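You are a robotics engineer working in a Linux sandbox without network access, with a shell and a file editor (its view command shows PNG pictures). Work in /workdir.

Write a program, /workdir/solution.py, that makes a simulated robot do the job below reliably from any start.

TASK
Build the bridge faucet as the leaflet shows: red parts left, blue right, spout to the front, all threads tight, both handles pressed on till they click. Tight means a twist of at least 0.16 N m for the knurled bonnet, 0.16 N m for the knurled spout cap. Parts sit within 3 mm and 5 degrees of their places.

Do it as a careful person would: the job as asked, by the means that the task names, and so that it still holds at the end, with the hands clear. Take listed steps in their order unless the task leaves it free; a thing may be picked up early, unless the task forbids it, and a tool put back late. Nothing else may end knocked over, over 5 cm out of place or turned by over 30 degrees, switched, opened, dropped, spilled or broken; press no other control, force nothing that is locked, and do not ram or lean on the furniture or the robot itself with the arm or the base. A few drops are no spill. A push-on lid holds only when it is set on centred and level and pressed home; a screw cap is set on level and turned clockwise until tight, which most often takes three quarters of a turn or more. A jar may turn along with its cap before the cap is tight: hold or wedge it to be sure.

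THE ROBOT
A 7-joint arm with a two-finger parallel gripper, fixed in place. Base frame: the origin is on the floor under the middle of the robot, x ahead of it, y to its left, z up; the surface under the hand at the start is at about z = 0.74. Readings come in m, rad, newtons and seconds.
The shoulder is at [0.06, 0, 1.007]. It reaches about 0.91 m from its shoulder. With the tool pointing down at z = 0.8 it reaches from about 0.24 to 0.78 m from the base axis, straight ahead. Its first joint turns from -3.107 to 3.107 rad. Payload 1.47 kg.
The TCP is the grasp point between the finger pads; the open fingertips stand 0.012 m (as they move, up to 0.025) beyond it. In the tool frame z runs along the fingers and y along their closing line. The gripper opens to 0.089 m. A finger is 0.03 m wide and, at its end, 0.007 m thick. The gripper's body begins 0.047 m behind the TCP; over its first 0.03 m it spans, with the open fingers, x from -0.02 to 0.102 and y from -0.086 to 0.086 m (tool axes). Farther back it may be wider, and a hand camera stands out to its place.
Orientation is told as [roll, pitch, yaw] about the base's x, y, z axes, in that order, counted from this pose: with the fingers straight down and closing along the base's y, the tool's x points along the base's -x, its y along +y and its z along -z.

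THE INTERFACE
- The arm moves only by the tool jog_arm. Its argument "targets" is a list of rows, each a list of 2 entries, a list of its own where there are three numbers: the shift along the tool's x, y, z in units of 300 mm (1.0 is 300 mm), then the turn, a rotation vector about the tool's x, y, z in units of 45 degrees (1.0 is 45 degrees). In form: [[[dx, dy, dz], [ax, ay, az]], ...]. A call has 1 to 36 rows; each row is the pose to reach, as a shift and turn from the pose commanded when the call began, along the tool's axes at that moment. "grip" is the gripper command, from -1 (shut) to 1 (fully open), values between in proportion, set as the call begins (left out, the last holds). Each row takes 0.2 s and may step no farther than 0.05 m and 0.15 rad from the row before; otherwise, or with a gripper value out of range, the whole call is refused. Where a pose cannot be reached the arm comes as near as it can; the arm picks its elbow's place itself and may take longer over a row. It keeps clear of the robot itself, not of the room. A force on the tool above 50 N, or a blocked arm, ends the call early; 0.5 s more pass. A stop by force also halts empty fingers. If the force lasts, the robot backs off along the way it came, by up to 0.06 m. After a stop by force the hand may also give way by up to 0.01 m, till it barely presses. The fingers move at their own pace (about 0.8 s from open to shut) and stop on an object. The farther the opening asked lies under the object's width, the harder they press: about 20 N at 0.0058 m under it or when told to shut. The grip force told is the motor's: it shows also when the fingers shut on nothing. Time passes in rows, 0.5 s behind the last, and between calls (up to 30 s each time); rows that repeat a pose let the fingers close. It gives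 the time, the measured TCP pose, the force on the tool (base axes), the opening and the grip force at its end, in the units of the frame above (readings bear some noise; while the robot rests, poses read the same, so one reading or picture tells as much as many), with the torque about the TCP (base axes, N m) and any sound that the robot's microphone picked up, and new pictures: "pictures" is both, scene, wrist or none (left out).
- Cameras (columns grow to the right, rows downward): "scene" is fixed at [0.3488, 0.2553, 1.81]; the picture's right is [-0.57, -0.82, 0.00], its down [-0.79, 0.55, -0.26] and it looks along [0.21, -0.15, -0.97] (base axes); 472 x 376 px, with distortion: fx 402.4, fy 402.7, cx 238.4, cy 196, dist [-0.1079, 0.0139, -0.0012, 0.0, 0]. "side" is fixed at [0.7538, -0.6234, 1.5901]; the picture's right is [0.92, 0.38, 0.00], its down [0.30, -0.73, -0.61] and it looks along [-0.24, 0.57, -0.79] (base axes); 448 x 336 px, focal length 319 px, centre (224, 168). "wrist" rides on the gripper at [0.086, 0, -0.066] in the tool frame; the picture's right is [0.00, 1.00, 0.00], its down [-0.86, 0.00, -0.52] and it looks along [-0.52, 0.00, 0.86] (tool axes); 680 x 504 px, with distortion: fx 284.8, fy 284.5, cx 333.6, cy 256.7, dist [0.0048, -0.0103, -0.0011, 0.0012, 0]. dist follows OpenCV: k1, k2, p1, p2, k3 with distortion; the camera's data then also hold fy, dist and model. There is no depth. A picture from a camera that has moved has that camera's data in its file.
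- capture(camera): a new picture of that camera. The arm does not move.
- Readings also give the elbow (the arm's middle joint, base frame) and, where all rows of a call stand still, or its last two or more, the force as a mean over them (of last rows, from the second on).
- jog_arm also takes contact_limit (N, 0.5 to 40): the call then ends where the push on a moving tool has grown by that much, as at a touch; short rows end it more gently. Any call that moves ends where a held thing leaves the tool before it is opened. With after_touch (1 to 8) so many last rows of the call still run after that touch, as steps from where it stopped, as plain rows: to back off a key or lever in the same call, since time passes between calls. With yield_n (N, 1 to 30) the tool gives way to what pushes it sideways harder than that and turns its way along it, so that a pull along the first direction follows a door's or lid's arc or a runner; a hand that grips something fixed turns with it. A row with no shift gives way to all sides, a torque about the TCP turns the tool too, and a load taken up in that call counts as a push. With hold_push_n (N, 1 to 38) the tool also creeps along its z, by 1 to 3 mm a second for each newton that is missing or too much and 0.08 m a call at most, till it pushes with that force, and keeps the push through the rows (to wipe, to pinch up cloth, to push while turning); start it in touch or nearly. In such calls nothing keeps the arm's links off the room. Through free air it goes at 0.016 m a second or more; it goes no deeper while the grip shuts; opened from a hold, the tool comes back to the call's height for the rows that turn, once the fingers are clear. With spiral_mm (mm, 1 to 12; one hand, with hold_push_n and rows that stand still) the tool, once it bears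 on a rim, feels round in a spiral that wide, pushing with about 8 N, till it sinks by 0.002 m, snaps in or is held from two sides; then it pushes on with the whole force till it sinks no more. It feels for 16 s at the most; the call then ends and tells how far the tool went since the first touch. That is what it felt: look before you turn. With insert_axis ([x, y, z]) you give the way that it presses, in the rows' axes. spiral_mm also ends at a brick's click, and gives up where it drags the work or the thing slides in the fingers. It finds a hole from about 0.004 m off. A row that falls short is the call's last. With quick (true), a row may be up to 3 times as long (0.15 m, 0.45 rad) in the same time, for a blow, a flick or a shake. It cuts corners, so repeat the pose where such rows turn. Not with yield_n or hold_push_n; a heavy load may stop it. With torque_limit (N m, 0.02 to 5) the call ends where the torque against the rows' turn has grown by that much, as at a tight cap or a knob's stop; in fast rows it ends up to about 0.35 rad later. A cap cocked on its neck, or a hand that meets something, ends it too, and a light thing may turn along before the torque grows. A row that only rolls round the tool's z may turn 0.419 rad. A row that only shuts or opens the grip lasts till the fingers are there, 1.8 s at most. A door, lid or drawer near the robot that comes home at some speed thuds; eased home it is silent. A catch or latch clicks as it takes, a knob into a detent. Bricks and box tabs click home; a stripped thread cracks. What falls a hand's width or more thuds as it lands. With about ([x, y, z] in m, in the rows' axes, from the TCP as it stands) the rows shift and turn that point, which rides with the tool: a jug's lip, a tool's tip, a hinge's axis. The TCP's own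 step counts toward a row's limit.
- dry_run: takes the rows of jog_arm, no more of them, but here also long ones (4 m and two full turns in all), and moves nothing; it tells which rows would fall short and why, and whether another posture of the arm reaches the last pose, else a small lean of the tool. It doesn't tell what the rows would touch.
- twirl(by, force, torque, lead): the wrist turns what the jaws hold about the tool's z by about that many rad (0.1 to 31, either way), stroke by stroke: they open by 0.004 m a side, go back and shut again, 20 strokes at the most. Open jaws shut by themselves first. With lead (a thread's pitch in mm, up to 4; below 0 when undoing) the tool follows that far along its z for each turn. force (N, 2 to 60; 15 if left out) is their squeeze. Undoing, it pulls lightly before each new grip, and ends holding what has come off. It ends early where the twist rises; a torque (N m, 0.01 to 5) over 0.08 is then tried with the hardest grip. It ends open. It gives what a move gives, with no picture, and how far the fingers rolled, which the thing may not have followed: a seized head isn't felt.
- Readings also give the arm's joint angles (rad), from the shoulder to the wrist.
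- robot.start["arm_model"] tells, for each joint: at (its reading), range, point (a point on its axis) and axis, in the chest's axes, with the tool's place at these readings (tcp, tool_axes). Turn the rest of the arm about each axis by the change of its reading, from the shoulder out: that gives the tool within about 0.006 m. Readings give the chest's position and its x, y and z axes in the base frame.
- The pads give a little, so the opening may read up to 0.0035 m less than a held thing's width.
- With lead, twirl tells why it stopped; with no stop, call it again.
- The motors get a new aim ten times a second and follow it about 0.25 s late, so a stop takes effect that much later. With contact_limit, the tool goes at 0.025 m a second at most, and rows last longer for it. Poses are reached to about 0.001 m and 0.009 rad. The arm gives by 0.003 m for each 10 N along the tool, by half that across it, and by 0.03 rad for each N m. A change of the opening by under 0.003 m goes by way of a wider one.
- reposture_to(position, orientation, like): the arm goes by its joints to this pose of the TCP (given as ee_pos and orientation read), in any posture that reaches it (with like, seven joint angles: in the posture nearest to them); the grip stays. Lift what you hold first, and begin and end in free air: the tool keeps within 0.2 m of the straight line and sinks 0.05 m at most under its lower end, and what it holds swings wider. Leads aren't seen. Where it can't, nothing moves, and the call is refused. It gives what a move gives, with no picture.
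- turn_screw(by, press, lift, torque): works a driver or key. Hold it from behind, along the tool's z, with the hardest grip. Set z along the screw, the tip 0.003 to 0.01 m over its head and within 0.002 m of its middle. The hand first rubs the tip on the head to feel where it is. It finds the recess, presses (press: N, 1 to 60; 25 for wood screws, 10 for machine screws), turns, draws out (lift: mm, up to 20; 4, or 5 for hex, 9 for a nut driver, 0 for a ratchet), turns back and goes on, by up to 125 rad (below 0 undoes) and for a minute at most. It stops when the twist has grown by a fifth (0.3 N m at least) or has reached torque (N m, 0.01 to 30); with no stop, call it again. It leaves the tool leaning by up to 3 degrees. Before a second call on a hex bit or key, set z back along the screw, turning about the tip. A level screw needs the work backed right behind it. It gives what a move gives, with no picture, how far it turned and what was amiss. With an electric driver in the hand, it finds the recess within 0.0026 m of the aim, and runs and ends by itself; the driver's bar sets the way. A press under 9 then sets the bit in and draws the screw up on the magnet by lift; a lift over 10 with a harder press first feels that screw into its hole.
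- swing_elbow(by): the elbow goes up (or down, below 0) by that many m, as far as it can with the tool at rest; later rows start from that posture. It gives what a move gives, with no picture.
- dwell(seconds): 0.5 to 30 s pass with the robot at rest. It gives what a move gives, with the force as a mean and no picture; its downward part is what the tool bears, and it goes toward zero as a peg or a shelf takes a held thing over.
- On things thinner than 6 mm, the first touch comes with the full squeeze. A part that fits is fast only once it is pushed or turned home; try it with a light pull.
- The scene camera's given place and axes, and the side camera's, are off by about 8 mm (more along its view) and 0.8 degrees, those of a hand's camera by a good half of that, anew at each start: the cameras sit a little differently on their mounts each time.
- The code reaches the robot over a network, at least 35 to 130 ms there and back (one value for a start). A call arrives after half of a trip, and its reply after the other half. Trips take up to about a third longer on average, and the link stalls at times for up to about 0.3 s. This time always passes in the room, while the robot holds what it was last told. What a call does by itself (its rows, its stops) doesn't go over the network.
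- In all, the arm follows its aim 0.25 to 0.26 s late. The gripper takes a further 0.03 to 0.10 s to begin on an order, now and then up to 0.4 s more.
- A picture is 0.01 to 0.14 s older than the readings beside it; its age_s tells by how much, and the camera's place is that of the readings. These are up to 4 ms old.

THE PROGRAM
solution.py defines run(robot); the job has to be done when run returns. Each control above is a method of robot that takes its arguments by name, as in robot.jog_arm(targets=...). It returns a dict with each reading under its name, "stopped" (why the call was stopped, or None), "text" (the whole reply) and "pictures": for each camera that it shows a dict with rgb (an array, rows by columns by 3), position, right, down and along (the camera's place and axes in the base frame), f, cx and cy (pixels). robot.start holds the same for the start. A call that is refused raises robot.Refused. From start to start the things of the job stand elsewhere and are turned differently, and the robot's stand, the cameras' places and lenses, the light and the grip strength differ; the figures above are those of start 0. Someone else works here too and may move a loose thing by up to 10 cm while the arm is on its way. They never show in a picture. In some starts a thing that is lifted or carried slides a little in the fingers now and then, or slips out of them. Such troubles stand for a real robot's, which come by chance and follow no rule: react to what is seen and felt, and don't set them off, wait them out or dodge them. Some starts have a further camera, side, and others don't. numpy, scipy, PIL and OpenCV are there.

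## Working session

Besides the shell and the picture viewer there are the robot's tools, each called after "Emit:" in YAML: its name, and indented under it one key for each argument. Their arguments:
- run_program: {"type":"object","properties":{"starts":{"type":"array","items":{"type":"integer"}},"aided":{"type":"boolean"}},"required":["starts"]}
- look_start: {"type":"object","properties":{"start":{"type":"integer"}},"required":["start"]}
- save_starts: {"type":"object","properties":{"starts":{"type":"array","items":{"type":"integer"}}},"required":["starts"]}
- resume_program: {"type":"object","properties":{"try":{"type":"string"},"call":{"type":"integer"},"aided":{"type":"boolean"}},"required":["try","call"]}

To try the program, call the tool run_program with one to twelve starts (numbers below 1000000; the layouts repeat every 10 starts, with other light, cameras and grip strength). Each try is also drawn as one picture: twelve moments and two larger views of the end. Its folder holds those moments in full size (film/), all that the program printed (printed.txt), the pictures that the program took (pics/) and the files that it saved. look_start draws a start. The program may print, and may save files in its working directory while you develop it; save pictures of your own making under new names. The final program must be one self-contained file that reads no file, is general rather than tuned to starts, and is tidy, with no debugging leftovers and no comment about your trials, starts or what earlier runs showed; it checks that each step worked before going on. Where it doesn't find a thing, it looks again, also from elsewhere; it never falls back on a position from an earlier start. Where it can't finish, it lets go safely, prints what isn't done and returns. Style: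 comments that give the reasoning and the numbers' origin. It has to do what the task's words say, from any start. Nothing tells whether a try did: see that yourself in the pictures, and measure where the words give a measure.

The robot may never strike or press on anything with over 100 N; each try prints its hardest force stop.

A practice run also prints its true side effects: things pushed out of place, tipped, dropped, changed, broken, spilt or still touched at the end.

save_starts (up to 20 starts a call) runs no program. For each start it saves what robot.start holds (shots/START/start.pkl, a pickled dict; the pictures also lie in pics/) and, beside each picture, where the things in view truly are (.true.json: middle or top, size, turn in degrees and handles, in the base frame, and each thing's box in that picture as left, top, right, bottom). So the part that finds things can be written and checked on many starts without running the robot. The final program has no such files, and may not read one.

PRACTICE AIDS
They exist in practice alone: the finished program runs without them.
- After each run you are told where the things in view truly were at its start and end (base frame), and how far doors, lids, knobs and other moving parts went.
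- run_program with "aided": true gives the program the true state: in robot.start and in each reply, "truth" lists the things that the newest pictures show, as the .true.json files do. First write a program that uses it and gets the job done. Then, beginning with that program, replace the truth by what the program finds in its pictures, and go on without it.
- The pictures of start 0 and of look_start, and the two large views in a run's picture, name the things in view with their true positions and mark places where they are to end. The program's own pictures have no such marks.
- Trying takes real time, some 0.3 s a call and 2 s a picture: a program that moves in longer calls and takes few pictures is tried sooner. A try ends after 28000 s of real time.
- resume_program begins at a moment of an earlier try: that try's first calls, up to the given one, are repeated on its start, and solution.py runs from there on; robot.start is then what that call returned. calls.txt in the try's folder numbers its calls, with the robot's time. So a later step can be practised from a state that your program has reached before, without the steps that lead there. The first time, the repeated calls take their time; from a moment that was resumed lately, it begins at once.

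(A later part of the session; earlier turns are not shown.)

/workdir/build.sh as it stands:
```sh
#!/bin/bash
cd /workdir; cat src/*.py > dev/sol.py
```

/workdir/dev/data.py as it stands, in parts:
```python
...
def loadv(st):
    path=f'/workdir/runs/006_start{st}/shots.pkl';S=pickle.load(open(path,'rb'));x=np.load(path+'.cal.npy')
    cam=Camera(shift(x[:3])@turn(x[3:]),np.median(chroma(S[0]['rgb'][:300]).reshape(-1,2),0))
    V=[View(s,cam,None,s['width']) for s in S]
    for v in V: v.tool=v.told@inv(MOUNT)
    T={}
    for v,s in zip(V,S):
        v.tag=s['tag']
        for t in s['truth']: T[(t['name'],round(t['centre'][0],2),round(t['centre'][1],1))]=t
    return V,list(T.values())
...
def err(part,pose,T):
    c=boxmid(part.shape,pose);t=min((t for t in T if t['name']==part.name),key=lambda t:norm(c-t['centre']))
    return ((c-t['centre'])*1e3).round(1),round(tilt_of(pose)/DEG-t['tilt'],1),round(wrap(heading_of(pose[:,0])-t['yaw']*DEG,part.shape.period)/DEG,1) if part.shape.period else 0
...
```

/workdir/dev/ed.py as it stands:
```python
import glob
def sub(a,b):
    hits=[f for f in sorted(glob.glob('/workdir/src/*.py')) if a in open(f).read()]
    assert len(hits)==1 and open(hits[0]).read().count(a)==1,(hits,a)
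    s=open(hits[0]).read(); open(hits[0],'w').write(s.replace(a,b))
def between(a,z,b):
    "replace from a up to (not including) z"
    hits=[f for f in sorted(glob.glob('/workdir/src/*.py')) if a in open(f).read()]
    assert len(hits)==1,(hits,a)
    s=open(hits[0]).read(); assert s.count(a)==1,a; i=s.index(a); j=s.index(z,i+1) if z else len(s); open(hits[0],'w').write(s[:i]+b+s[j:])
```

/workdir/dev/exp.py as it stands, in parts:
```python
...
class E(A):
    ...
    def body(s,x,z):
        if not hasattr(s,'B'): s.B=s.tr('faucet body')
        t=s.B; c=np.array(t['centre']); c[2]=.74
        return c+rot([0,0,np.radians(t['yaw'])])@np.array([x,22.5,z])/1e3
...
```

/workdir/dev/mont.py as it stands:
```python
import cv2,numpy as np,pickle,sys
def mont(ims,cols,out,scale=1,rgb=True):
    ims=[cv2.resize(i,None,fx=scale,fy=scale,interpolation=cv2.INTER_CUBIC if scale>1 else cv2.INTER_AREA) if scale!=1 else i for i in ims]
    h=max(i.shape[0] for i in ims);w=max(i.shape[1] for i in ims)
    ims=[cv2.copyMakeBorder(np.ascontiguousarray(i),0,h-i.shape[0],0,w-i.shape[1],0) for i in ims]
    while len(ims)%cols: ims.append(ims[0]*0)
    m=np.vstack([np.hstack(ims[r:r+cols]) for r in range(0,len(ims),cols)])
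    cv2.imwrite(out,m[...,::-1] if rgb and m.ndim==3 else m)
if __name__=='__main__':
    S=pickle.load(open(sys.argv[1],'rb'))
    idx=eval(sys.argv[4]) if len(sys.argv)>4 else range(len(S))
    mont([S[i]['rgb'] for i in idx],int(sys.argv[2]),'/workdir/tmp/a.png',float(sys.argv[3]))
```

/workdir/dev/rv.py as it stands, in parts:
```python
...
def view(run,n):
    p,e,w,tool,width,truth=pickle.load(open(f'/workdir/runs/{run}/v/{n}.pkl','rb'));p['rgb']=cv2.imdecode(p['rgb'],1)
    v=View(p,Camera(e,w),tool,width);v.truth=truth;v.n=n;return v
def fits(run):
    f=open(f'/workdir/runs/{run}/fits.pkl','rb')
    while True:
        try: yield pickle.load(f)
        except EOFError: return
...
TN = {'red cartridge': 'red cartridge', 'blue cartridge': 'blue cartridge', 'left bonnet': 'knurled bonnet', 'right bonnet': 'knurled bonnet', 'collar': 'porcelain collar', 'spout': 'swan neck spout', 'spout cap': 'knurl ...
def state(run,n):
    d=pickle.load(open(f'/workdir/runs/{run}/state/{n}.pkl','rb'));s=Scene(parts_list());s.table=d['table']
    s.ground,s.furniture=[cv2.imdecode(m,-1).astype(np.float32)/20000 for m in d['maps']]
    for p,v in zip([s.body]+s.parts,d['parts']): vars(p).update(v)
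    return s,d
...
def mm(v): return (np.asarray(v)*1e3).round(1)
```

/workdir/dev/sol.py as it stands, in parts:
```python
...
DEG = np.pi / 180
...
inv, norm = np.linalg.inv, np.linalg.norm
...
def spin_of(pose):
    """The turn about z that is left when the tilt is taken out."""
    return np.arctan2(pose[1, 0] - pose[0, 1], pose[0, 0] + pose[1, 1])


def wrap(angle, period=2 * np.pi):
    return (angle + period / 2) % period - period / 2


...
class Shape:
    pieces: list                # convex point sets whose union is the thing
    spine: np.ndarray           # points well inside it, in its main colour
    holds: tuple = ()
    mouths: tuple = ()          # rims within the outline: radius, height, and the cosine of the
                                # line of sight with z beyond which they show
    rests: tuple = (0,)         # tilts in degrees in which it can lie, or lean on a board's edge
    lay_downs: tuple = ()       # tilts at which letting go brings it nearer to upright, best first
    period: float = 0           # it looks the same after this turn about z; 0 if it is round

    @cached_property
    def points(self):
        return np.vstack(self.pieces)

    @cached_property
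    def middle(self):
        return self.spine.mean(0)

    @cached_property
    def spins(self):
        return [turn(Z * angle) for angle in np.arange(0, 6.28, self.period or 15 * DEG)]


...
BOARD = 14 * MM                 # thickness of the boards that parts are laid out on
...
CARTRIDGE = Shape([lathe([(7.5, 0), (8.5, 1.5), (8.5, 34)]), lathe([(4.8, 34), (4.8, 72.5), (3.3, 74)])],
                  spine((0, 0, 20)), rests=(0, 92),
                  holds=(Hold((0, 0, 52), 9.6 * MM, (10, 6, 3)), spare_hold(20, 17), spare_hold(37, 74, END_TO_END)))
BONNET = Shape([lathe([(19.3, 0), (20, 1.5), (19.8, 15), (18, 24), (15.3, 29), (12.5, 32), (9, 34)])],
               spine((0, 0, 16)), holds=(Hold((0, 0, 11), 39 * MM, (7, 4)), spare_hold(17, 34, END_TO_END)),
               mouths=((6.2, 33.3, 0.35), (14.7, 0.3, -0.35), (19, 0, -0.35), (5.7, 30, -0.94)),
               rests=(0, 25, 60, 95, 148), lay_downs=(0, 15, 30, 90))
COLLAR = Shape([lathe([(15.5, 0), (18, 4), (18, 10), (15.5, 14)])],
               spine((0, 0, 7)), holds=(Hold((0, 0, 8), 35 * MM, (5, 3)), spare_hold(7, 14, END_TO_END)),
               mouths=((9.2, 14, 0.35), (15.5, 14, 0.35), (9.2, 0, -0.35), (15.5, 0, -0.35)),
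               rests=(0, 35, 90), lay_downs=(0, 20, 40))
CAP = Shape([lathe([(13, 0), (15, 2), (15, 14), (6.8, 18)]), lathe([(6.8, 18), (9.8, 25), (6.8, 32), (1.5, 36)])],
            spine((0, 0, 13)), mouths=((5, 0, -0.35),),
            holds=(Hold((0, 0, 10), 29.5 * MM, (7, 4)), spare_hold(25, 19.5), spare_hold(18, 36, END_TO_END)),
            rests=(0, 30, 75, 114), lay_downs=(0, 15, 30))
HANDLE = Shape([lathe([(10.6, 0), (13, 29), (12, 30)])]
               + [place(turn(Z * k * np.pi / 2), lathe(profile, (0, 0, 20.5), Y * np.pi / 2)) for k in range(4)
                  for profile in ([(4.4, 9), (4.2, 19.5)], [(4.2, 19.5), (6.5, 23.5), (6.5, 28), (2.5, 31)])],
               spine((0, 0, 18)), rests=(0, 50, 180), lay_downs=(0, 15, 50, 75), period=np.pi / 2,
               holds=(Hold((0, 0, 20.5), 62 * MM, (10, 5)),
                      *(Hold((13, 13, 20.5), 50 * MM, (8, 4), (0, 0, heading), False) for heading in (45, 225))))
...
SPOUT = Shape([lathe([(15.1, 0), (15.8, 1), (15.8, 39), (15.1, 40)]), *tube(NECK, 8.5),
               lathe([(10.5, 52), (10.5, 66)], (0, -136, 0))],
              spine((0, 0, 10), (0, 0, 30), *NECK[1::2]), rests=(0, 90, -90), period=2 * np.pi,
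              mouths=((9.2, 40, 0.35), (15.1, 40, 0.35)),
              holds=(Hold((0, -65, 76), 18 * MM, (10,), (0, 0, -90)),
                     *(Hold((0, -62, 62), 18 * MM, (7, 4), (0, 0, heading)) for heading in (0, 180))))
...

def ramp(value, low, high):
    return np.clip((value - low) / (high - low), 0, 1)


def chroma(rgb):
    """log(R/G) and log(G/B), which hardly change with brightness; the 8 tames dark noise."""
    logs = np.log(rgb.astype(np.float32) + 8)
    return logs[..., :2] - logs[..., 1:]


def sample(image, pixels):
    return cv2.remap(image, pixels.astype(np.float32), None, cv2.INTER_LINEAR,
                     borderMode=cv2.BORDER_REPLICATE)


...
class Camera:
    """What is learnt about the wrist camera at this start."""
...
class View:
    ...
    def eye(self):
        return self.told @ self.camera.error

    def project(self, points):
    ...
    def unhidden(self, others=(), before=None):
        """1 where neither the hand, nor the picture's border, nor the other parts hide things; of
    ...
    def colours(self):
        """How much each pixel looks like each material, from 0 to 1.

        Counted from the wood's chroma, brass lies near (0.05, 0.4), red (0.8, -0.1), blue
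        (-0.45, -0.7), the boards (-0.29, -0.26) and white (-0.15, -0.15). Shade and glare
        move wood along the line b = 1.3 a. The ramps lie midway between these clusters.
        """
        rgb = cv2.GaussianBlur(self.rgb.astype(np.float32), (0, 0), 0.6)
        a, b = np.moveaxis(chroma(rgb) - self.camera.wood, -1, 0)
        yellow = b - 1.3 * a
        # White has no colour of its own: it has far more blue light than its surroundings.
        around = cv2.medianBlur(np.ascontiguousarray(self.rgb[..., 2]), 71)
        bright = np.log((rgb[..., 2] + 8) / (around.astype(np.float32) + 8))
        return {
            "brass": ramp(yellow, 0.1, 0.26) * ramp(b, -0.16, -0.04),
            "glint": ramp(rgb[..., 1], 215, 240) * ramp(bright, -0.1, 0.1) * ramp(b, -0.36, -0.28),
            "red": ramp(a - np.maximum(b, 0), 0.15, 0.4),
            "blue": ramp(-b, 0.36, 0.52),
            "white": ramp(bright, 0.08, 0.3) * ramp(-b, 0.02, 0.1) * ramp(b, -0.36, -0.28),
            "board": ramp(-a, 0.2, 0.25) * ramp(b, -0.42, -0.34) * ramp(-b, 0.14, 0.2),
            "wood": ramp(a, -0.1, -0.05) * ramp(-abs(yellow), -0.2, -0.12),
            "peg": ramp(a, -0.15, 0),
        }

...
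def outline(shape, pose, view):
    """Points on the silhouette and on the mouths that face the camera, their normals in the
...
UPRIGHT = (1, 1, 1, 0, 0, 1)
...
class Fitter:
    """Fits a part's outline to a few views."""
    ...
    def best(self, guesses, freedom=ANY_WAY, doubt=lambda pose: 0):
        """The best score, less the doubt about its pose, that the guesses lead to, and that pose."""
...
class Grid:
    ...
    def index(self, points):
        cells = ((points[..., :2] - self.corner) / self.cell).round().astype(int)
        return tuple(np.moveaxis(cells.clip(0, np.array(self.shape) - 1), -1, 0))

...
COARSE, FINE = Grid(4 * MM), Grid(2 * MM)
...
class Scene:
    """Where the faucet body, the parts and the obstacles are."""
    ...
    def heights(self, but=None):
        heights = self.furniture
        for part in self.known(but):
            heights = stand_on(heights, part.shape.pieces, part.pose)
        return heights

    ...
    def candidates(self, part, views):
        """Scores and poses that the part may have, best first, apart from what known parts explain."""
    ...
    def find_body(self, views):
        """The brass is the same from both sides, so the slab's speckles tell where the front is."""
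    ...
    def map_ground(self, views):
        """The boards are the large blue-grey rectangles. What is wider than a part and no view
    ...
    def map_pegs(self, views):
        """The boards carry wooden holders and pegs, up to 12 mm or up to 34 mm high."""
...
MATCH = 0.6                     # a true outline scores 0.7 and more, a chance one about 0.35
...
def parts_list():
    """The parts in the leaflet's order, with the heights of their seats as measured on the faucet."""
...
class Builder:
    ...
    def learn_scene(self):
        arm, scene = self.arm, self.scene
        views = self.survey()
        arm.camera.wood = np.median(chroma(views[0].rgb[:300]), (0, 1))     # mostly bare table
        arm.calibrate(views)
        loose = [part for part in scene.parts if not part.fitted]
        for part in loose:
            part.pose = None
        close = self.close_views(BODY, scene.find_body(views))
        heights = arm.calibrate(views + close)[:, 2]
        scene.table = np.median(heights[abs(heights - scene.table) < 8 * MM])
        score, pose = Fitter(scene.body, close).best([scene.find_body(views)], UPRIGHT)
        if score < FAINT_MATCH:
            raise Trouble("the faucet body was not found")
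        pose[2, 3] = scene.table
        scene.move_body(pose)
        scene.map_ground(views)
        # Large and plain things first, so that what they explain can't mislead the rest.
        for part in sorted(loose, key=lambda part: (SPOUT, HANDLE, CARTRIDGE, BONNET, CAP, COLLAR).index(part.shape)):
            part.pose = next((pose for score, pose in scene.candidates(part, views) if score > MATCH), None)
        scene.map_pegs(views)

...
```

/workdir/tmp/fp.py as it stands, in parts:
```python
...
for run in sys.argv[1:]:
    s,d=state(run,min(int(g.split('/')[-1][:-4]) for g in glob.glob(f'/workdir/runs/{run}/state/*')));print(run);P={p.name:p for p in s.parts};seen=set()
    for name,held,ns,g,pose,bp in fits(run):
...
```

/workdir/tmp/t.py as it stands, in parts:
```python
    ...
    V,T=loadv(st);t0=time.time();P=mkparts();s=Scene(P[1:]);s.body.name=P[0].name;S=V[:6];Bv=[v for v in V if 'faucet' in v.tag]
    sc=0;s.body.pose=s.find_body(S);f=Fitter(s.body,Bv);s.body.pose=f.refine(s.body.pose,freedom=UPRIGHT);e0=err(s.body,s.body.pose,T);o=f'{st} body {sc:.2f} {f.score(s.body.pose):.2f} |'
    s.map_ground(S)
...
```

View /workdir/tmp/m.png

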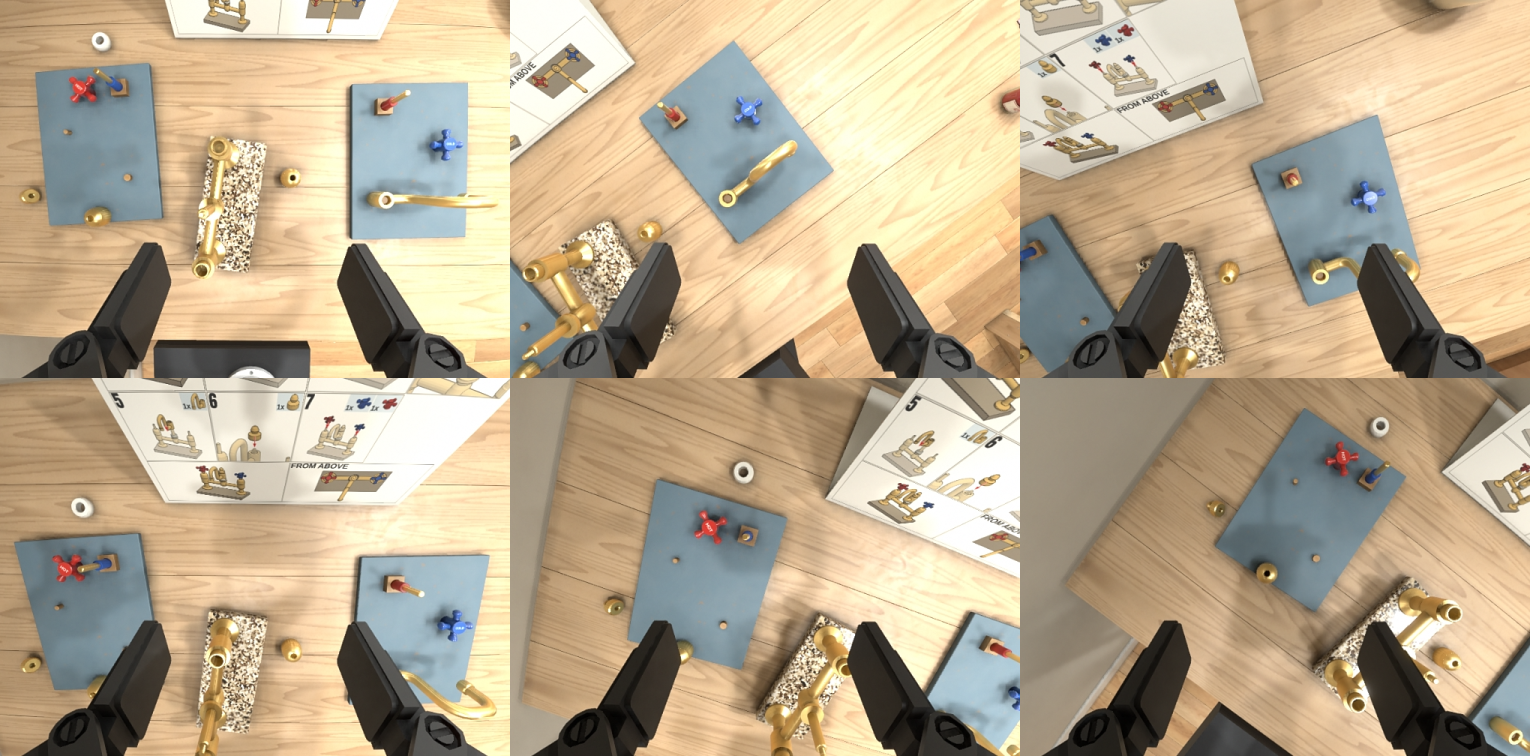

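```bash
cd /workdir; cat > tmp/a.py <<'E'
import sys,glob; sys.path.insert(0,'/workdir/dev')
from rv import *
def mode(c,c0,r=.08):
    for _ in range(6): c0=np.median(c[norm(c-c0,axis=1)<r],0)
    return c0
for run in sorted(glob.glob('runs/01[79]*')):
    run=run[5:]
    V=[view(run,n) for n in range(1,8)]
    px=np.vstack([v.rgb[:300:3,::3].reshape(-1,3) for v in V[:6]]);px=px[(px.max(1)<245)];c=chroma(px)
    warm=np.median(c[c.sum(1)>np.median(c.sum(1))],0)
    w=mode(c,warm);b=mode(c,w+(-.33,-.28))
    per=[mode(chroma(p[p.max(1)<245]),w)-w for p in [v.rgb[:300:3,::3].reshape(-1,3) for v in V]]
    print(run,V[6].camera.wood.round(2),'mode',(w-V[6].camera.wood).round(2),'warm',(warm-w).round(2),'med',(np.median(c,0)-w).round(2),'board',(b-w).round(2),'per view',np.ptp(per,axis=0).round(2))
E
python3 tmp/a.py
```

```text
017_start0 [0.19 0.21] mode [0.02 0.03] warm [0.   0.01] med [-0.02 -0.04] board [-0.31 -0.3 ] per view [0.02 0.04]
017_start1 [0.2  0.27] mode [0.03 0.03] warm [0.   0.01] med [-0.03 -0.05] board [-0.31 -0.3 ] per view [0.03 0.05]
017_start2 [0.18 0.21] mode [0.02 0.03] warm [0.   0.01] med [-0.03 -0.05] board [-0.31 -0.3 ] per view [0.03 0.04]
017_start3 [0.21 0.28] mode [0.03 0.04] warm [0. 0.] med [-0.04 -0.06] board [-0.3 -0.3] per view [0.01 0.04]
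017_start4 [0.17 0.22] mode [0.04 0.07] warm [0. 0.] med [-0.05 -0.08] board [-0.31 -0.31] per view [0.02 0.05]
017_start5 [0.19 0.2 ] mode [0.03 0.03] warm [0. 0.] med [-0.04 -0.06] board [-0.31 -0.3 ] per view [0.02 0.04]
017_start6 [0.22 0.28] mode [0.02 0.02] warm [0.   0.01] med [-0.02 -0.03] board [-0.31 -0.3 ] per view [0.02 0.03]
017_start7 [0.15 0.24] mode [0.03 0.04] warm [0. 0.] med [-0.05 -0.06] board [-0.31 -0.3 ] per view [0.02 0.04]
017_start8 [0.18 0.24] mode [0.03 0.04] warm [0. 0.] med [-0.03 -0.05] board [-0.31 -0.31] per view [0.02 0.04]
017_start9 [0.2  0.21] mode [0.02 0.03] warm [0. 0.] med [-0.04 -0.06] board [-0.31 -0.3 ] per view [0.02 0.04]
019_start20 [0.13 0.21] mode [0.03 0.04] warm [0.   0.01] med [-0.03 -0.04] board [-0.31 -0.3 ] per view [0.04 0.06]
019_start21 [0.18 0.25] mode [0.01 0.03] warm [0.   0.01] med [-0.02 -0.05] board [-0.31 -0.3 ] per view [0.02 0.04]
019_start22 [0.19 0.24] mode [0.02 0.03] warm [0. 0.] med [-0.03 -0.06] board [-0.31 -0.3 ] per view [0.02 0.04]
019_start23 [0.16 0.18] mode [0.02 0.03] warm [0.   0.01] med [-0.02 -0.04] board [-0.31 -0.3 ] per view [0.02 0.04]
019_start24 [0.16 0.2 ] mode [0.04 0.07] warm [-0.  0.] med [-0.07 -0.09] board [-0.31 -0.31] per view [0.02 0.04]
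019_start25 [0.13 0.19] mode [0.04 0.04] warm [0. 0.] med [-0.04 -0.07] board [-0.31 -0.3 ] per view [0.02 0.04]
019_start26 [0.16 0.22] mode [0.02 0.03] warm [0.   0.01] med [-0.03 -0.04] board [-0.31 -0.3 ] per view [0.02 0.04]
019_start27 [0.19 0.27] mode [0.02 0.04] warm [0.   0.01] med [-0.03 -0.05] board [-0.3 -0.3] per view [0.02 0.04]
019_start28 [0.08 0.21] mode [0.09 0.04] warm [0. 0.] med [-0.03 -0.05] board [-0.31 -0.31] per view [0.01 0.03]
019_start29 [0.18 0.25] mode [0.01 0.02] warm [0.   0.01] med [-0.03 -0.05] board [-0.3 -0.3] per view [0.02 0.05]
019_start30 [0.19 0.28] mode [0.03 0.03] warm [0. 0.] med [-0.03 -0.05] board [-0.31 -0.3 ] per view [0.02 0.05]
019_start31 [0.16 0.21] mode [0.03 0.05] warm [-0. -0.] med [-0.05 -0.07] board [-0.31 -0.31] per view [0.02 0.03]
```

```bash
cd /workdir; cp -r src tmp/src_ctx4; cat > tmp/e.py <<'E'
import sys; sys.path.insert(0,'/workdir/dev')
from ed import *
between('''        Counted from the wood's chroma, brass''','''    @cached_property
    def contrast''','''        Counted from the wood's chroma, brass lies near (0, 0.37), red (0.8, -0.13), blue
        (-0.47, -0.73), the boards (-0.31, -0.3) and white (-0.17, -0.18). Shade and glare
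        move wood along the line b = 1.3 a. The ramps lie midway between these clusters.
        """
        rgb = cv2.GaussianBlur(self.rgb.astype(np.float32), (0, 0), 0.6)
        a, b = np.moveaxis(chroma(rgb) - self.camera.wood, -1, 0)
        a = a - np.minimum(a, 0) * ramp(rgb[..., 0], CLIPPED, 252)      # overexposed wood would look yellow
        yellow = b - 1.3 * a
        # White has no colour of its own: it has far more blue light than its surroundings.
        around = cv2.medianBlur(np.ascontiguousarray(self.rgb[..., 2]), 71)
        bright = np.log((rgb[..., 2] + 8) / (around.astype(np.float32) + 8))
        return {
            "brass": ramp(yellow, 0.1, 0.26) * ramp(b, -0.2, -0.08),
            "glint": ramp(rgb[..., 1], 215, 240) * ramp(bright, -0.1, 0.1) * ramp(b, -0.4, -0.32),
            "red": ramp(a - np.maximum(b, 0), 0.14, 0.38),
            "blue": ramp(-b, 0.4, 0.55),
            "white": ramp(bright, 0.08, 0.3) * ramp(-b, 0.05, 0.13) * ramp(b, -0.4, -0.32),
            "board": ramp(-a, 0.22, 0.27) * ramp(b, -0.45, -0.38) * ramp(-b, 0.17, 0.23),
            "wood": ramp(a, -0.13, -0.08) * ramp(-abs(yellow), -0.2, -0.12),
            "peg": ramp(a, -0.18, -0.02),
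        }

''')
sub('''def sample(image, pixels):''','''def wood_of(views):
    """The table's chroma: it fills most of the pictures ahead of the fingers, and is warmer than the rest."""
    pixels = np.vstack([view.rgb[:300:3, ::3].reshape(-1, 3) for view in views])
    colours = chroma(pixels[pixels.max(1) < CLIPPED])
    warmth = colours.sum(1)
    return np.median(colours[warmth > np.median(warmth)], 0)


def sample(image, pixels):''')
sub('''def ramp(value, low, high):''','''CLIPPED = 244       # with the grain, a channel brighter than this may have hit its limit


def ramp(value, low, high):''')
sub('''        arm.camera.wood = np.median(chroma(views[0].rgb[:300]), (0, 1))     # mostly bare table
''','''        arm.camera.wood = wood_of(views)
''')
E
python3 tmp/e.py; ./build.sh
sed -i "s/np.median(chroma(S\[0\]\['rgb'\]\[:300\]).reshape(-1,2),0)/wood_of([SimpleNamespace(rgb=s['rgb']) for s in S[:6]])/" dev/data.py
cat > tmp/ls.py <<'E'
# offline learn_scene on saved survey views of runs; mosaic with map -> tmp/ls_RUN.png
import sys,glob; sys.path.insert(0,'/workdir/dev')
from rv import *
cv2.setNumThreads(1)
def learn(run,gain=1):
    s0,d=state(run,min(int(g.split('/')[-1][:-4]) for g in glob.glob(f'/workdir/runs/{run}/state/*')))
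    A=[view(run,n) for n in range(1,11)];V=A[:6]
    if gain!=1:
        for v in A: v.rgb=(v.rgb*gain).clip(0,255).astype(np.uint8)
    cam=Camera(d['cam'][0],wood_of(V));T={}
    for v in A:
        v.camera=cam
        for t in v.truth: T[(t['name'],round(t['centre'][0],2),round(t['centre'][1],1))]=t
    T=list(T.values())
    s=Scene(parts_list());s.table=d['table']
    sc,pose=Fitter(s.body,A[6:]).best([s.find_body(V)],UPRIGHT);pose[2,3]=s.table;s.body.pose=pose;s.map_ground(V)
    o=f'{run} body {sc:.2f} {mm(pose[:2,3]-s0.body.pose[:2,3])} {wrap(spin_of(pose)-spin_of(s0.body.pose))/DEG:.1f}|'
    for p in sorted(s.parts,key=lambda p:(SPOUT,HANDLE,CARTRIDGE,BONNET,CAP,COLLAR).index(p.shape)):
        c=s.candidates(p,V);p.pose=next((q for sc,q in c if sc>MATCH),None)
        o+=f" {p.name.split()[-1][:3]} "+'/'.join(f'{sc:.2f}'[1:] for sc,_ in c[:2])
        if c:
            e=err(replace(p,name=TN[p.name]),c[0][1],T)
            if norm(e[0])>6 or abs(e[1])>15: o+=f' !!{e[0]} {e[1]}'
    s.map_pegs(V);print(o,flush=True)
    P=np.dstack([FINE.xy,np.full(FINE.shape,s.table+BOARD)]);acc=0;w=0
    for v in V:
        u=v.project(P);m=sample(v.unhidden(),u)[...,None]/norm(P-v.eye[:3,3],axis=2)[...,None]**6;acc=acc+sample(v.rgb,u)*m;w=w+m
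    im=(acc/(w+1e-9)).astype(np.uint8)[...,::-1].copy()
    H=s.heights();e=cv2.morphologyEx(np.minimum(H,s.table+.05),cv2.MORPH_GRADIENT,np.ones((2,2)))>.004;im[e]=(0,0,255)
    im[s.furniture>s.table+.06]//=2
    cv2.imwrite(f'/workdir/tmp/ls_{run}.png',im[60:460,125:825][::-1,::-1]);return s,A
if __name__=='__main__':
    for a in sys.argv[1:]: learn(a.split(':')[0],float((a+':1').split(':')[1]))
E
(python3 tmp/ls.py 019_start28 019_start30 019_start22 > tmp/o1 2>&1 & python3 tmp/ls.py 019_start25 019_start24 017_start8 > tmp/o2 2>&1; wait); cat tmp/o1 tmp/o2
python3 -c "
import sys,glob;sys.path.insert(0,'dev')
from mont import *
mont([cv2.imread(f'tmp/ls_{r}.png') for r in '019_start28 019_start30 019_start22 019_start25 019_start24 017_start8'.split()],2,'tmp/m.png',1,False)"
```

```text
019_start28 body 0.83 [-0.  -0.1] 0.0| spo .06 han .98/.32 han .97/.07 car .98/.48 car .94 bon .16/.08 bon .08/.27 cap .86 !![  0.7 -11.5   8. ] -72.4 col .22/.60
019_start30 body 0.84 [ 0. -0.] 0.0| spo .05 han .96/.51 han .99/.07 car .96/.49 car .93 bon .06/.05 bon .05/.28 cap .76 !![ 8.8 -2.2  7.2] -81.8 col .26/.74
019_start22 body 0.86 [ 0. -0.] 0.0| spo .04 han .99/.12 han .99/.07 car .00 car .97 bon .16/.10 bon .10/.14 cap .79 col .30/.48
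019_start25 body 0.87 [-0. -0.] 0.0| spo .97 han .95/.08 han .97/.08 car .94/.30 car .94 bon .35/.16 bon .16/.23 cap .75 col .18/.72
019_start24 body 0.77 [0. 0.] 0.0| spo .06 han .99/.16 han .99/.08 car .98 car .90 bon .07/.97 bon .97/.16 cap .76 col .25/.67
017_start8 body 0.81 [-0.  0.] 0.0| spo .02 han .97/.38 han .97/.09 car .93/.46 car .90 bon .01/.99 bon .99/.09 cap .81 !![  2.  -12.5   6.8] -79.7 col .20/.82
```

View /workdir/tmp/m.png

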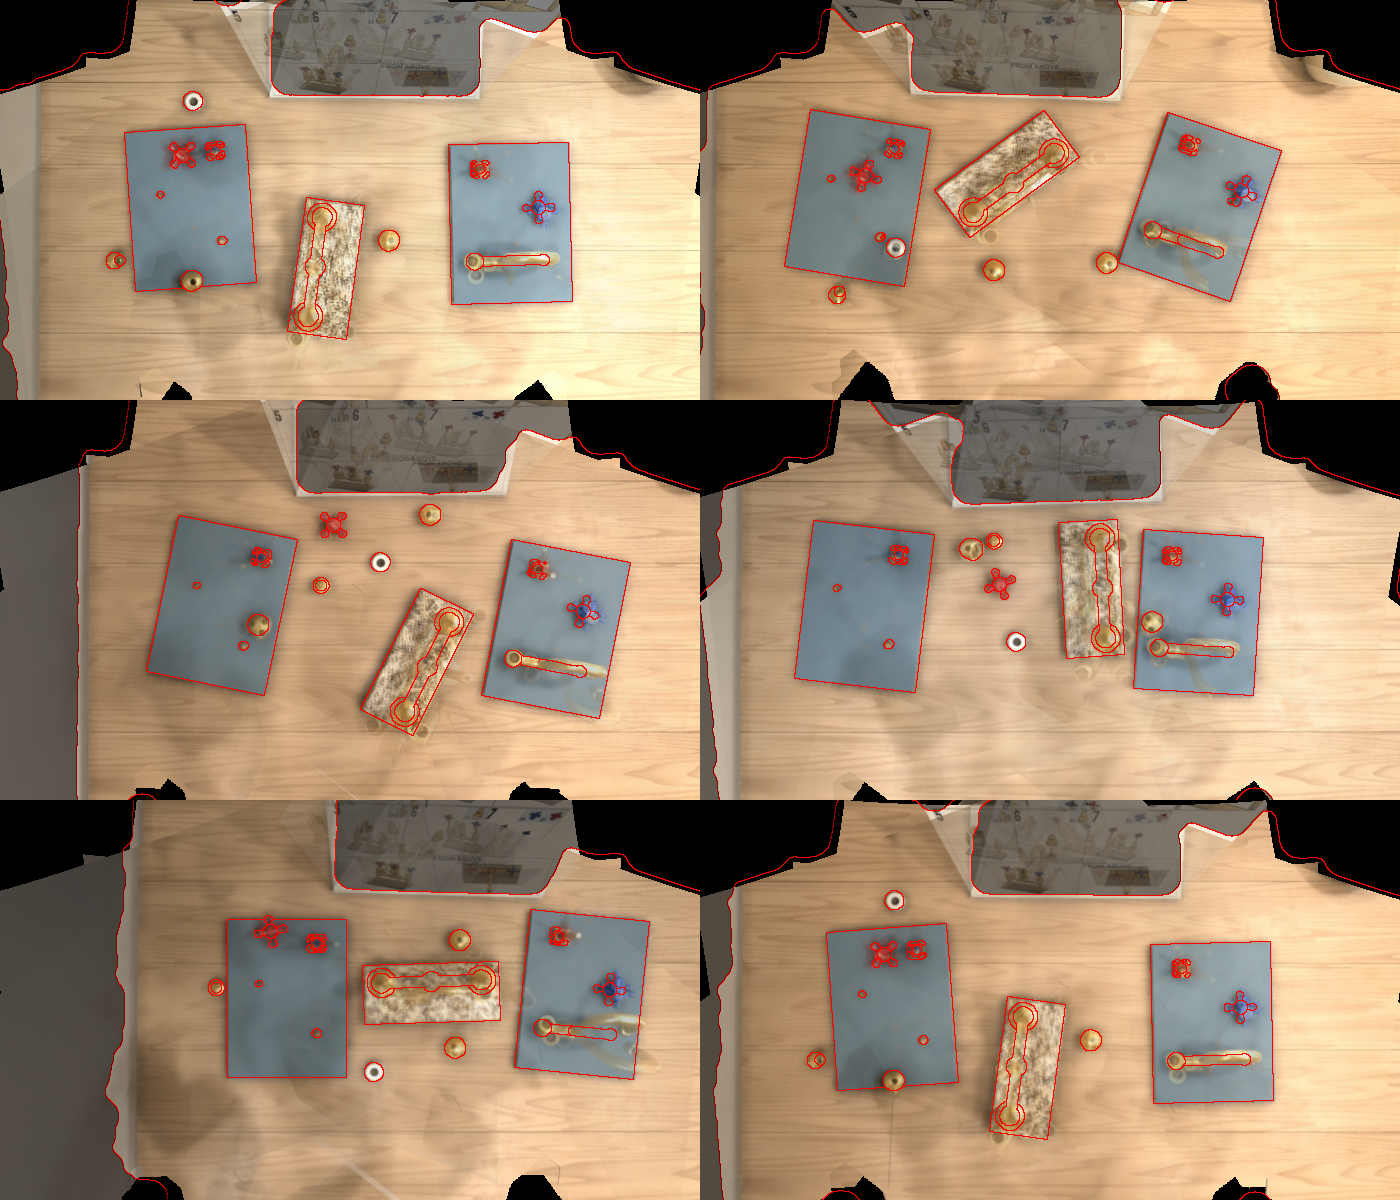

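```bash
cd /workdir; sed -i "s/f'{sc:.2f}'\[1:\]/f'{sc*100:.0f}'/" tmp/ls.py; (python3 tmp/ls.py 019_start28:1.15 019_start30:1.2 019_start22:0.6 > tmp/o1 2>&1 & python3 tmp/ls.py 019_start25:1.2 019_start24:1.3 017_start4:0.6 > tmp/o2 2>&1; wait); cat tmp/o1 tmp/o2
python3 -c "
import sys,glob;sys.path.insert(0,'dev')
from mont import *
mont([cv2.imread(f'tmp/ls_{r}.png') for r in '019_start28 019_start30 019_start22 019_start25 019_start24 017_start4'.split()],2,'tmp/m.png',1,False)"
```

```text
019_start28 body 0.73 [ 0.  -0.3] 0.0| spo 100 han 98/41 han 96/6 car 98/46 car 92 bon 115/100 bon 100/29 cap 87 !![  0.6 -11.6   8.1] -72.4 col 123/73
019_start30 body 0.75 [-0.  -0.1] 0.0| spo 101 han 97/52 han 99/7 car 94/41 car 95 bon 104/100 bon 100/24 cap 77 !![ 8.6 -2.   7.1] -82.8 col 126/76
019_start22 body 0.85 [-0.1 -0.1] 0.1| spo 105 han 98/12 han 99/6 car 100 car 97 bon 116/113 bon 113/14 cap 76 col 129/60
019_start25 body 0.75 [-0.  -0.4] 0.1| spo 92 han 95/7 han 97/9 car 90/33 car 94 bon 142/111 bon 111/29 cap 73 col 118/69
019_start24 body 0.71 [-0.2 -0.3] -0.1| spo 98 han 99/11 han 99/7 car 97 car 91 bon 103/82 bon 82/20 cap 78 col 125/75
017_start4 body 0.84 [-0.1 -0.1] -0.2| spo 111 han 99/19 han 99/7 car 100 car 94 bon 115/111 bon 111/21 cap 90 col 96/67
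```

View /workdir/tmp/m.png

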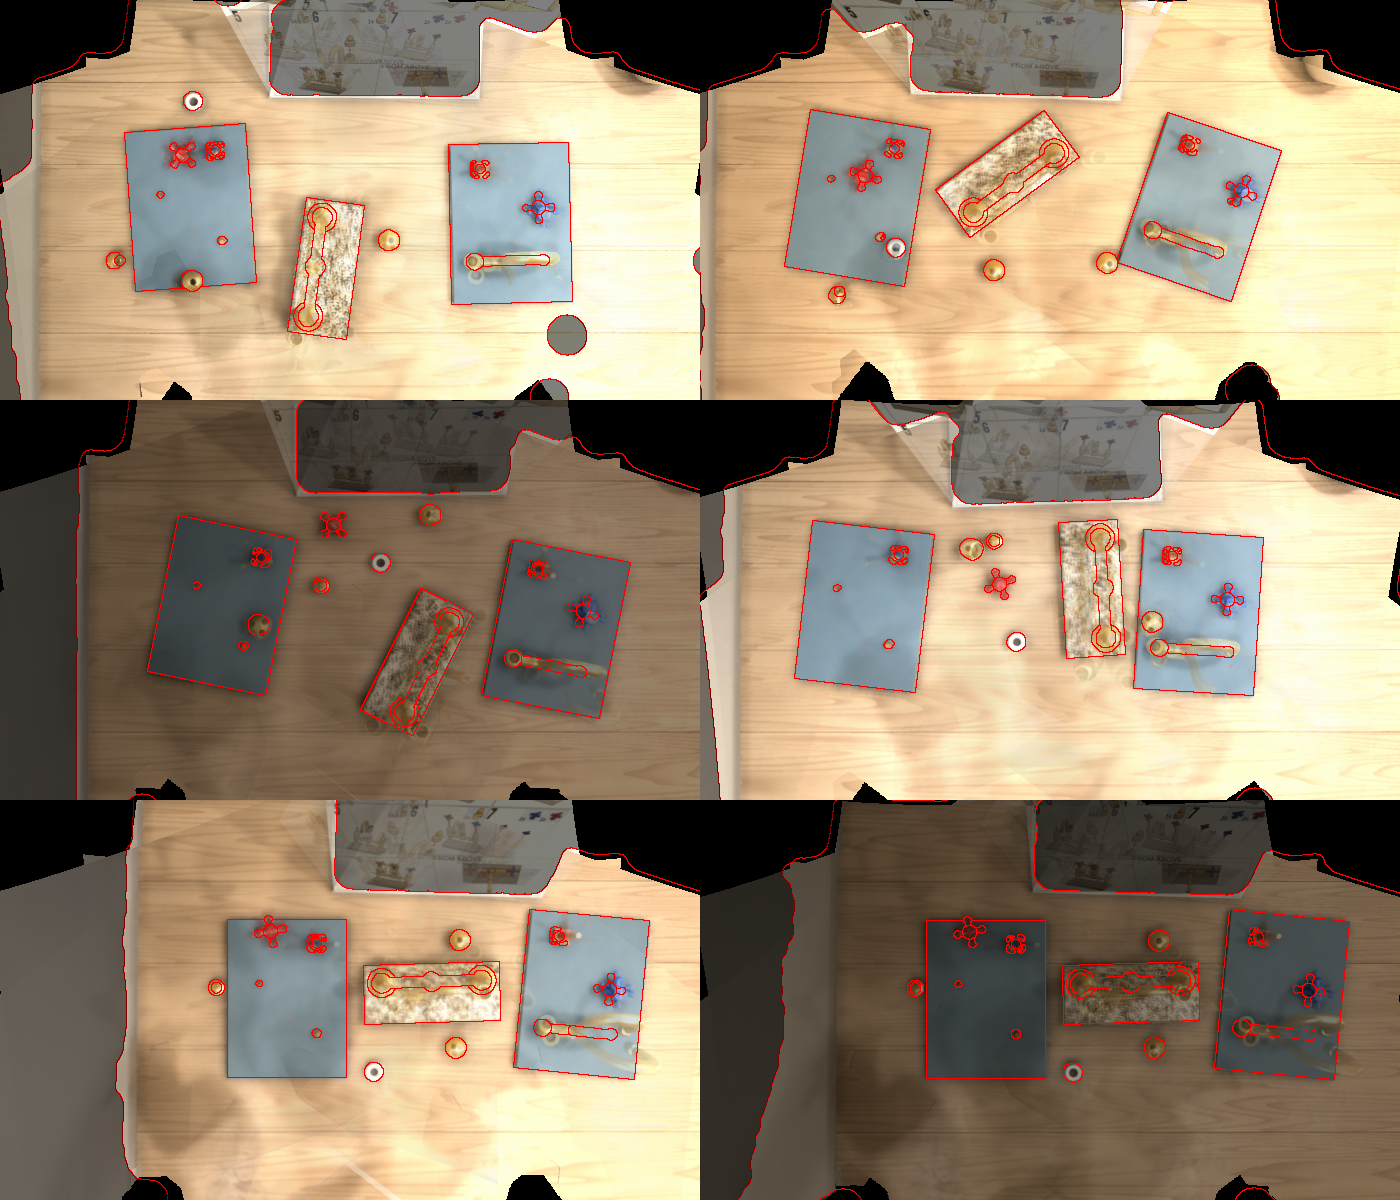

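```bash
cd /workdir; for r in runs/019_start* runs/018*; do echo "$r"; awk '/^INSTALL/{p=$NF} p=="spout"&&/^PUT_ON/{n=0;on=1} p=="spout"&&on&&/^  held/{n++; if(n<=2)print}' $r/log.txt | sed -E 's/ +/ /g; s/\[ /[/g' | cut -c1-150 | head -4; done; grep -A3 "^P free" runs/020_start24/log.txt | cut -c1-900 | head -12
```

```text
runs/019_start20
 held v86 0.00 tilt 3.1 TRUTH d[0.9 1.5 -1.1] tilt 3 dyaw 0.0 moved [0.6 -1. -0.6] 0.4
 held v87 0.00 tilt 4.5 TRUTH d[-0.1 0.3 0.2] tilt 7 dyaw 0.1 moved [5.5 0.1 1.1] 4.2 seat [0.7 5.8 203.3] spin 0.4
runs/019_start21
 held v86 0.00 tilt 2.7 TRUTH d[0.4 2. -1.1] tilt 2 dyaw -0.7 moved [0.5 0.1 -0.6] 0.4
 held v87 0.00 tilt 0.3 TRUTH d[0.3 1.5 -1.3] tilt 0 dyaw 0.5 moved [-0.4 -0.3 0.4] -0.3 seat [-2.2 0.6 205.9] spin 0.7
runs/019_start22
 held v74 0.00 tilt 1.9 TRUTH d[0.8 -0.5 -1.8] tilt 2 dyaw -0.0 moved [-0. 0.4 -0. ] -0.0
 held v75 0.00 tilt 0.2 TRUTH d[0.4 -1.2 -1.5] tilt 0 dyaw 0.3 moved [-0.4 0.1 0.2] -0.2 seat [-1.8 -1.6 202.3] spin -0.3
runs/019_start23
 held v74 0.00 tilt 2.3 TRUTH d[-0.4 -0.2 -1. ] tilt 2 dyaw 0.2 moved [1. -0.1 -1. ] 0.7
 held v75 0.00 tilt 0.2 TRUTH d[0.1 -1.5 -1. ] tilt 0 dyaw 1.0 moved [-0.6 -0.9 0.3] -0.4 seat [1.2 -1.7 204.7] spin 0.7
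runs/019_start24
 held v76 0.00 tilt 1.8 TRUTH d[1.2 -0.3 -2.1] tilt 2 dyaw 0.7 moved [0.2 0.1 -0.2] 0.1
 held v77 0.00 tilt 0.2 TRUTH d[1.2 -1.5 -4.9] tilt 0 dyaw 0.1 moved [-0.6 -0.2 3.4] -0.4 seat [0.1 -0. 199.5] spin 0.1
 held v133 0.00 tilt 98.4 TRUTH d[-0. -2.6 -1.3] tilt 93 dyaw -14.4 moved [4. -0.1 -2.4] 4.0
 held v134 0.00 tilt 0.4 TRUTH d[0.7 1.2 -1.5] tilt 5 dyaw 0.5 moved [0.1 -0.1 -0.1] -0.1 seat [-0.5 -0.2 233.1] spin -0.1
runs/019_start25
 held v79 0.00 tilt 4.7 TRUTH d[1. -0.1 -1.9] tilt 3 dyaw 0.6 moved [4. -0.2 -3.6] 3.0
 held v80 0.00 tilt 0.4 TRUTH d[1. -1. 0.8] tilt 2 dyaw 0.4 moved [-0.1 -0.1 -2.7] 0.0 seat [-1.2 0.3 205.9] spin 0.3
runs/019_start26
 held v74 0.00 tilt 2.2 TRUTH d[0.2 0.8 -1.6] tilt 2 dyaw 0.2 moved [0.2 0. -0.2] 0.2
 held v75 0.00 tilt 0.6 TRUTH d[0.1 0.8 -1.7] tilt 0 dyaw 0.3 moved [-0.4 0.4 0.2] -0.3 seat [0.3 -1.4 202.7] spin -0.1
runs/019_start27
 held v76 0.00 tilt 1.9 TRUTH d[-0.9 -0. -1.5] tilt 2 dyaw 0.8 moved [0.2 0.3 -0.2] 0.1
 held v77 0.00 tilt 0.3 TRUTH d[-0.5 -1. -1.3] tilt 0 dyaw -0.2 moved [-0.5 0.8 0.1] -0.4 seat [-1.7 -2.2 205.1] spin -0.5
runs/019_start28
runs/019_start29
 held v74 0.00 tilt 1.9 TRUTH d[0.1 -1.2 -5. ] tilt 3 dyaw -0.8 moved [0.4 0.2 2.6] 0.3
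 held v75 0.00 tilt 0.3 TRUTH d[0.1 -0.9 -5. ] tilt 1 dyaw 0.0 moved [0.2 -0.1 -0.2] 0.1 seat [-0.5 0.1 203.4] spin 0.4
 held v132 0.00 tilt 87.8 TRUTH d[-0.5 0.2 -1. ] tilt 87 dyaw 10.7 moved [1.8 0.2 -0.5] 0.7
 held v133 0.00 tilt 0.8 TRUTH d[-1.1 -0.4 -2.4] tilt 1 dyaw 0.2 moved [1.2 0. 0.2] 0.6 seat [-3.8 -1.5 227.9] spin 0.7
runs/019_start30
 held v75 0.00 tilt 1.7 TRUTH d[-0.6 1.4 -1.5] tilt 2 dyaw 0.5 moved [0.3 0.3 -0.4] 0.3
 held v76 0.00 tilt 0.2 TRUTH d[-0.8 1. -1.5] tilt 1 dyaw 0.7 moved [0. -0.2 0. ] 0.0 seat [-1.8 0.1 204.3] spin -0.0
runs/019_start31
 held v74 0.00 tilt 1.9 TRUTH d[1.5 0.7 -1.6] tilt 3 dyaw 0.7 moved [0.4 -0.1 -0.3] 0.3
 held v75 0.00 tilt 0.2 TRUTH d[1. 0.7 -1.1] tilt 1 dyaw 1.1 moved [0.2 -0.2 -0.1] 0.1 seat [-1.1 -1. 203.6] spin 0.3
runs/018_start0
 held v74 0.00 tilt 2.0 TRUTH d[0.8 0.7 -2.1] tilt 2 dyaw -0.2 moved [0.1 0.3 -0.2] 0.1
 held v75 0.00 tilt 0.3 TRUTH d[0.8 0.5 -1.7] tilt 0 dyaw 0.1 moved [0.3 -0.1 -0.3] 0.2 seat [-1.4 0.8 207.2] spin 0.3
runs/018_start1
 held v74 0.00 tilt 2.3 TRUTH d[1. 1.5 -1.4] tilt 2 dyaw -0.1 moved [-0. -0.2 -0. ] -0.0
 held v75 0.00 tilt 0.4 TRUTH d[0.8 1.9 -1.3] tilt 0 dyaw 0.5 moved [-0.3 -0.4 0.2] -0.2 seat [0.4 -0.5 203.5] spin 0.3
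runs/018_start4
 held v74 0.00 tilt 4.7 TRUTH d[0.7 1.9 -2.8] tilt 2 dyaw -0.1 moved [3.1 0.4 -2.9] 2.4
 held v75 0.00 tilt 3.7 TRUTH d[-0.2 0.9 -2.6] tilt 3 dyaw 0.5 moved [-4.9 -0. 4.2] -3.6 seat [-0. -5. 199.5] spin -0.2
runs/018_start5
 held v78 0.00 tilt 2.1 TRUTH d[-1.3 0.5 -1.4] tilt 2 dyaw 0.8 moved [0.3 -0.3 -0.3] 0.2
 held v79 0.00 tilt 0.3 TRUTH d[-0.5 -1.1 -1.8] tilt 0 dyaw 0.4 moved [-0.2 -0.1 0. ] -0.1 seat [-1.4 0.2 201.9] spin 0.2
P free [-1.4  0.5  0.2] [-0.8  0.3] [-0.1  -0.02 -3.  ]
['stopped', 'text', 'time_s', 'ee_pos', 'orientation', 'wrist_force', 'mean force', 'wrist_torque', 'width', 'gripper_force', 'joint angles', 'elbow', 'chest position', 'chest axes', 'truth', 'pictures'] time_s: 821.0
ee_pos: [0.591, -0.1649, 1.0021]
orientation: [0.006, -0.002, -3.108]
--
P free [-1.4  0.5  0.2] [-0.8  0.3] [ 0.08  0.04 -2.87]
    #5 824.1 dwel0 {'seconds': 1.0} [ 591.9 -165.9  262.1] F [0.08, -0.15, -3.13] [-0.03, -0.04, 0.01] w 0.0179 27.9 q357 [-0.06  0.01 -0.34]  
P free [-1.4  0.5  0.2] [-0.8  0.3] [ 0.15  0.07 -3.13]
    #6 825.2 jog_3  [ 595.  -167.7  262.4] F [-1.5, 0.7, -2.3] [0.04, 0.13, 0.07] w 0.0179 27.9 q357 [-0.06  0.02 -0.35]  
    #7 826.8 dwel0 {'seconds': 1.0} [ 594.9 -167.7  262.3] F [-1.04, 0.47, -2.88] [0.04, 0.06, 0.01] w 0.0179 27.9 q357 [-0.06  0.02 -0.35]  
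P 3 [0.5 3.5 0.4] [0.6 3.7] [-0.51 -1.02 -2.88]
```

```bash
cd /workdir; cat > tmp/a.py <<'E'
import sys,glob; sys.path.insert(0,'/workdir/dev')
from rv import *
T=[]
for run,n in (('019_start20',87),('019_start25',79),('018_start4',74),('018_start4',75),('019_start24',77),('019_start24',134)):
    f=[f for f in fits(run) if f[1] and f[2]==[n]][0];v=view(run,n)
    im=v.rgb.copy();k=2.5;x0,y0=234,170
    im=cv2.resize(im[y0:y0+230,x0:x0+200],None,fx=k,fy=k,interpolation=cv2.INTER_CUBIC)
    if n==134: x0-=0
    for pose,col in ((f[3][0],(255,0,0)),(f[4],(0,255,0))):
        P,_,_=outline(SPOUT,pose,v);u=(v.project(P)-(x0,y0)+.5)*k-.5
        for q in u: cv2.circle(im,tuple((q*16).astype(int).tolist()),14,col,-1,cv2.LINE_AA,4)
    T.append(im if n!=134 else cv2.resize(v.rgb[:,120:560],(500,575)))
mont(T,3,'tmp/m.png')
E
python3 tmp/a.py
```

```text
(no output)
```

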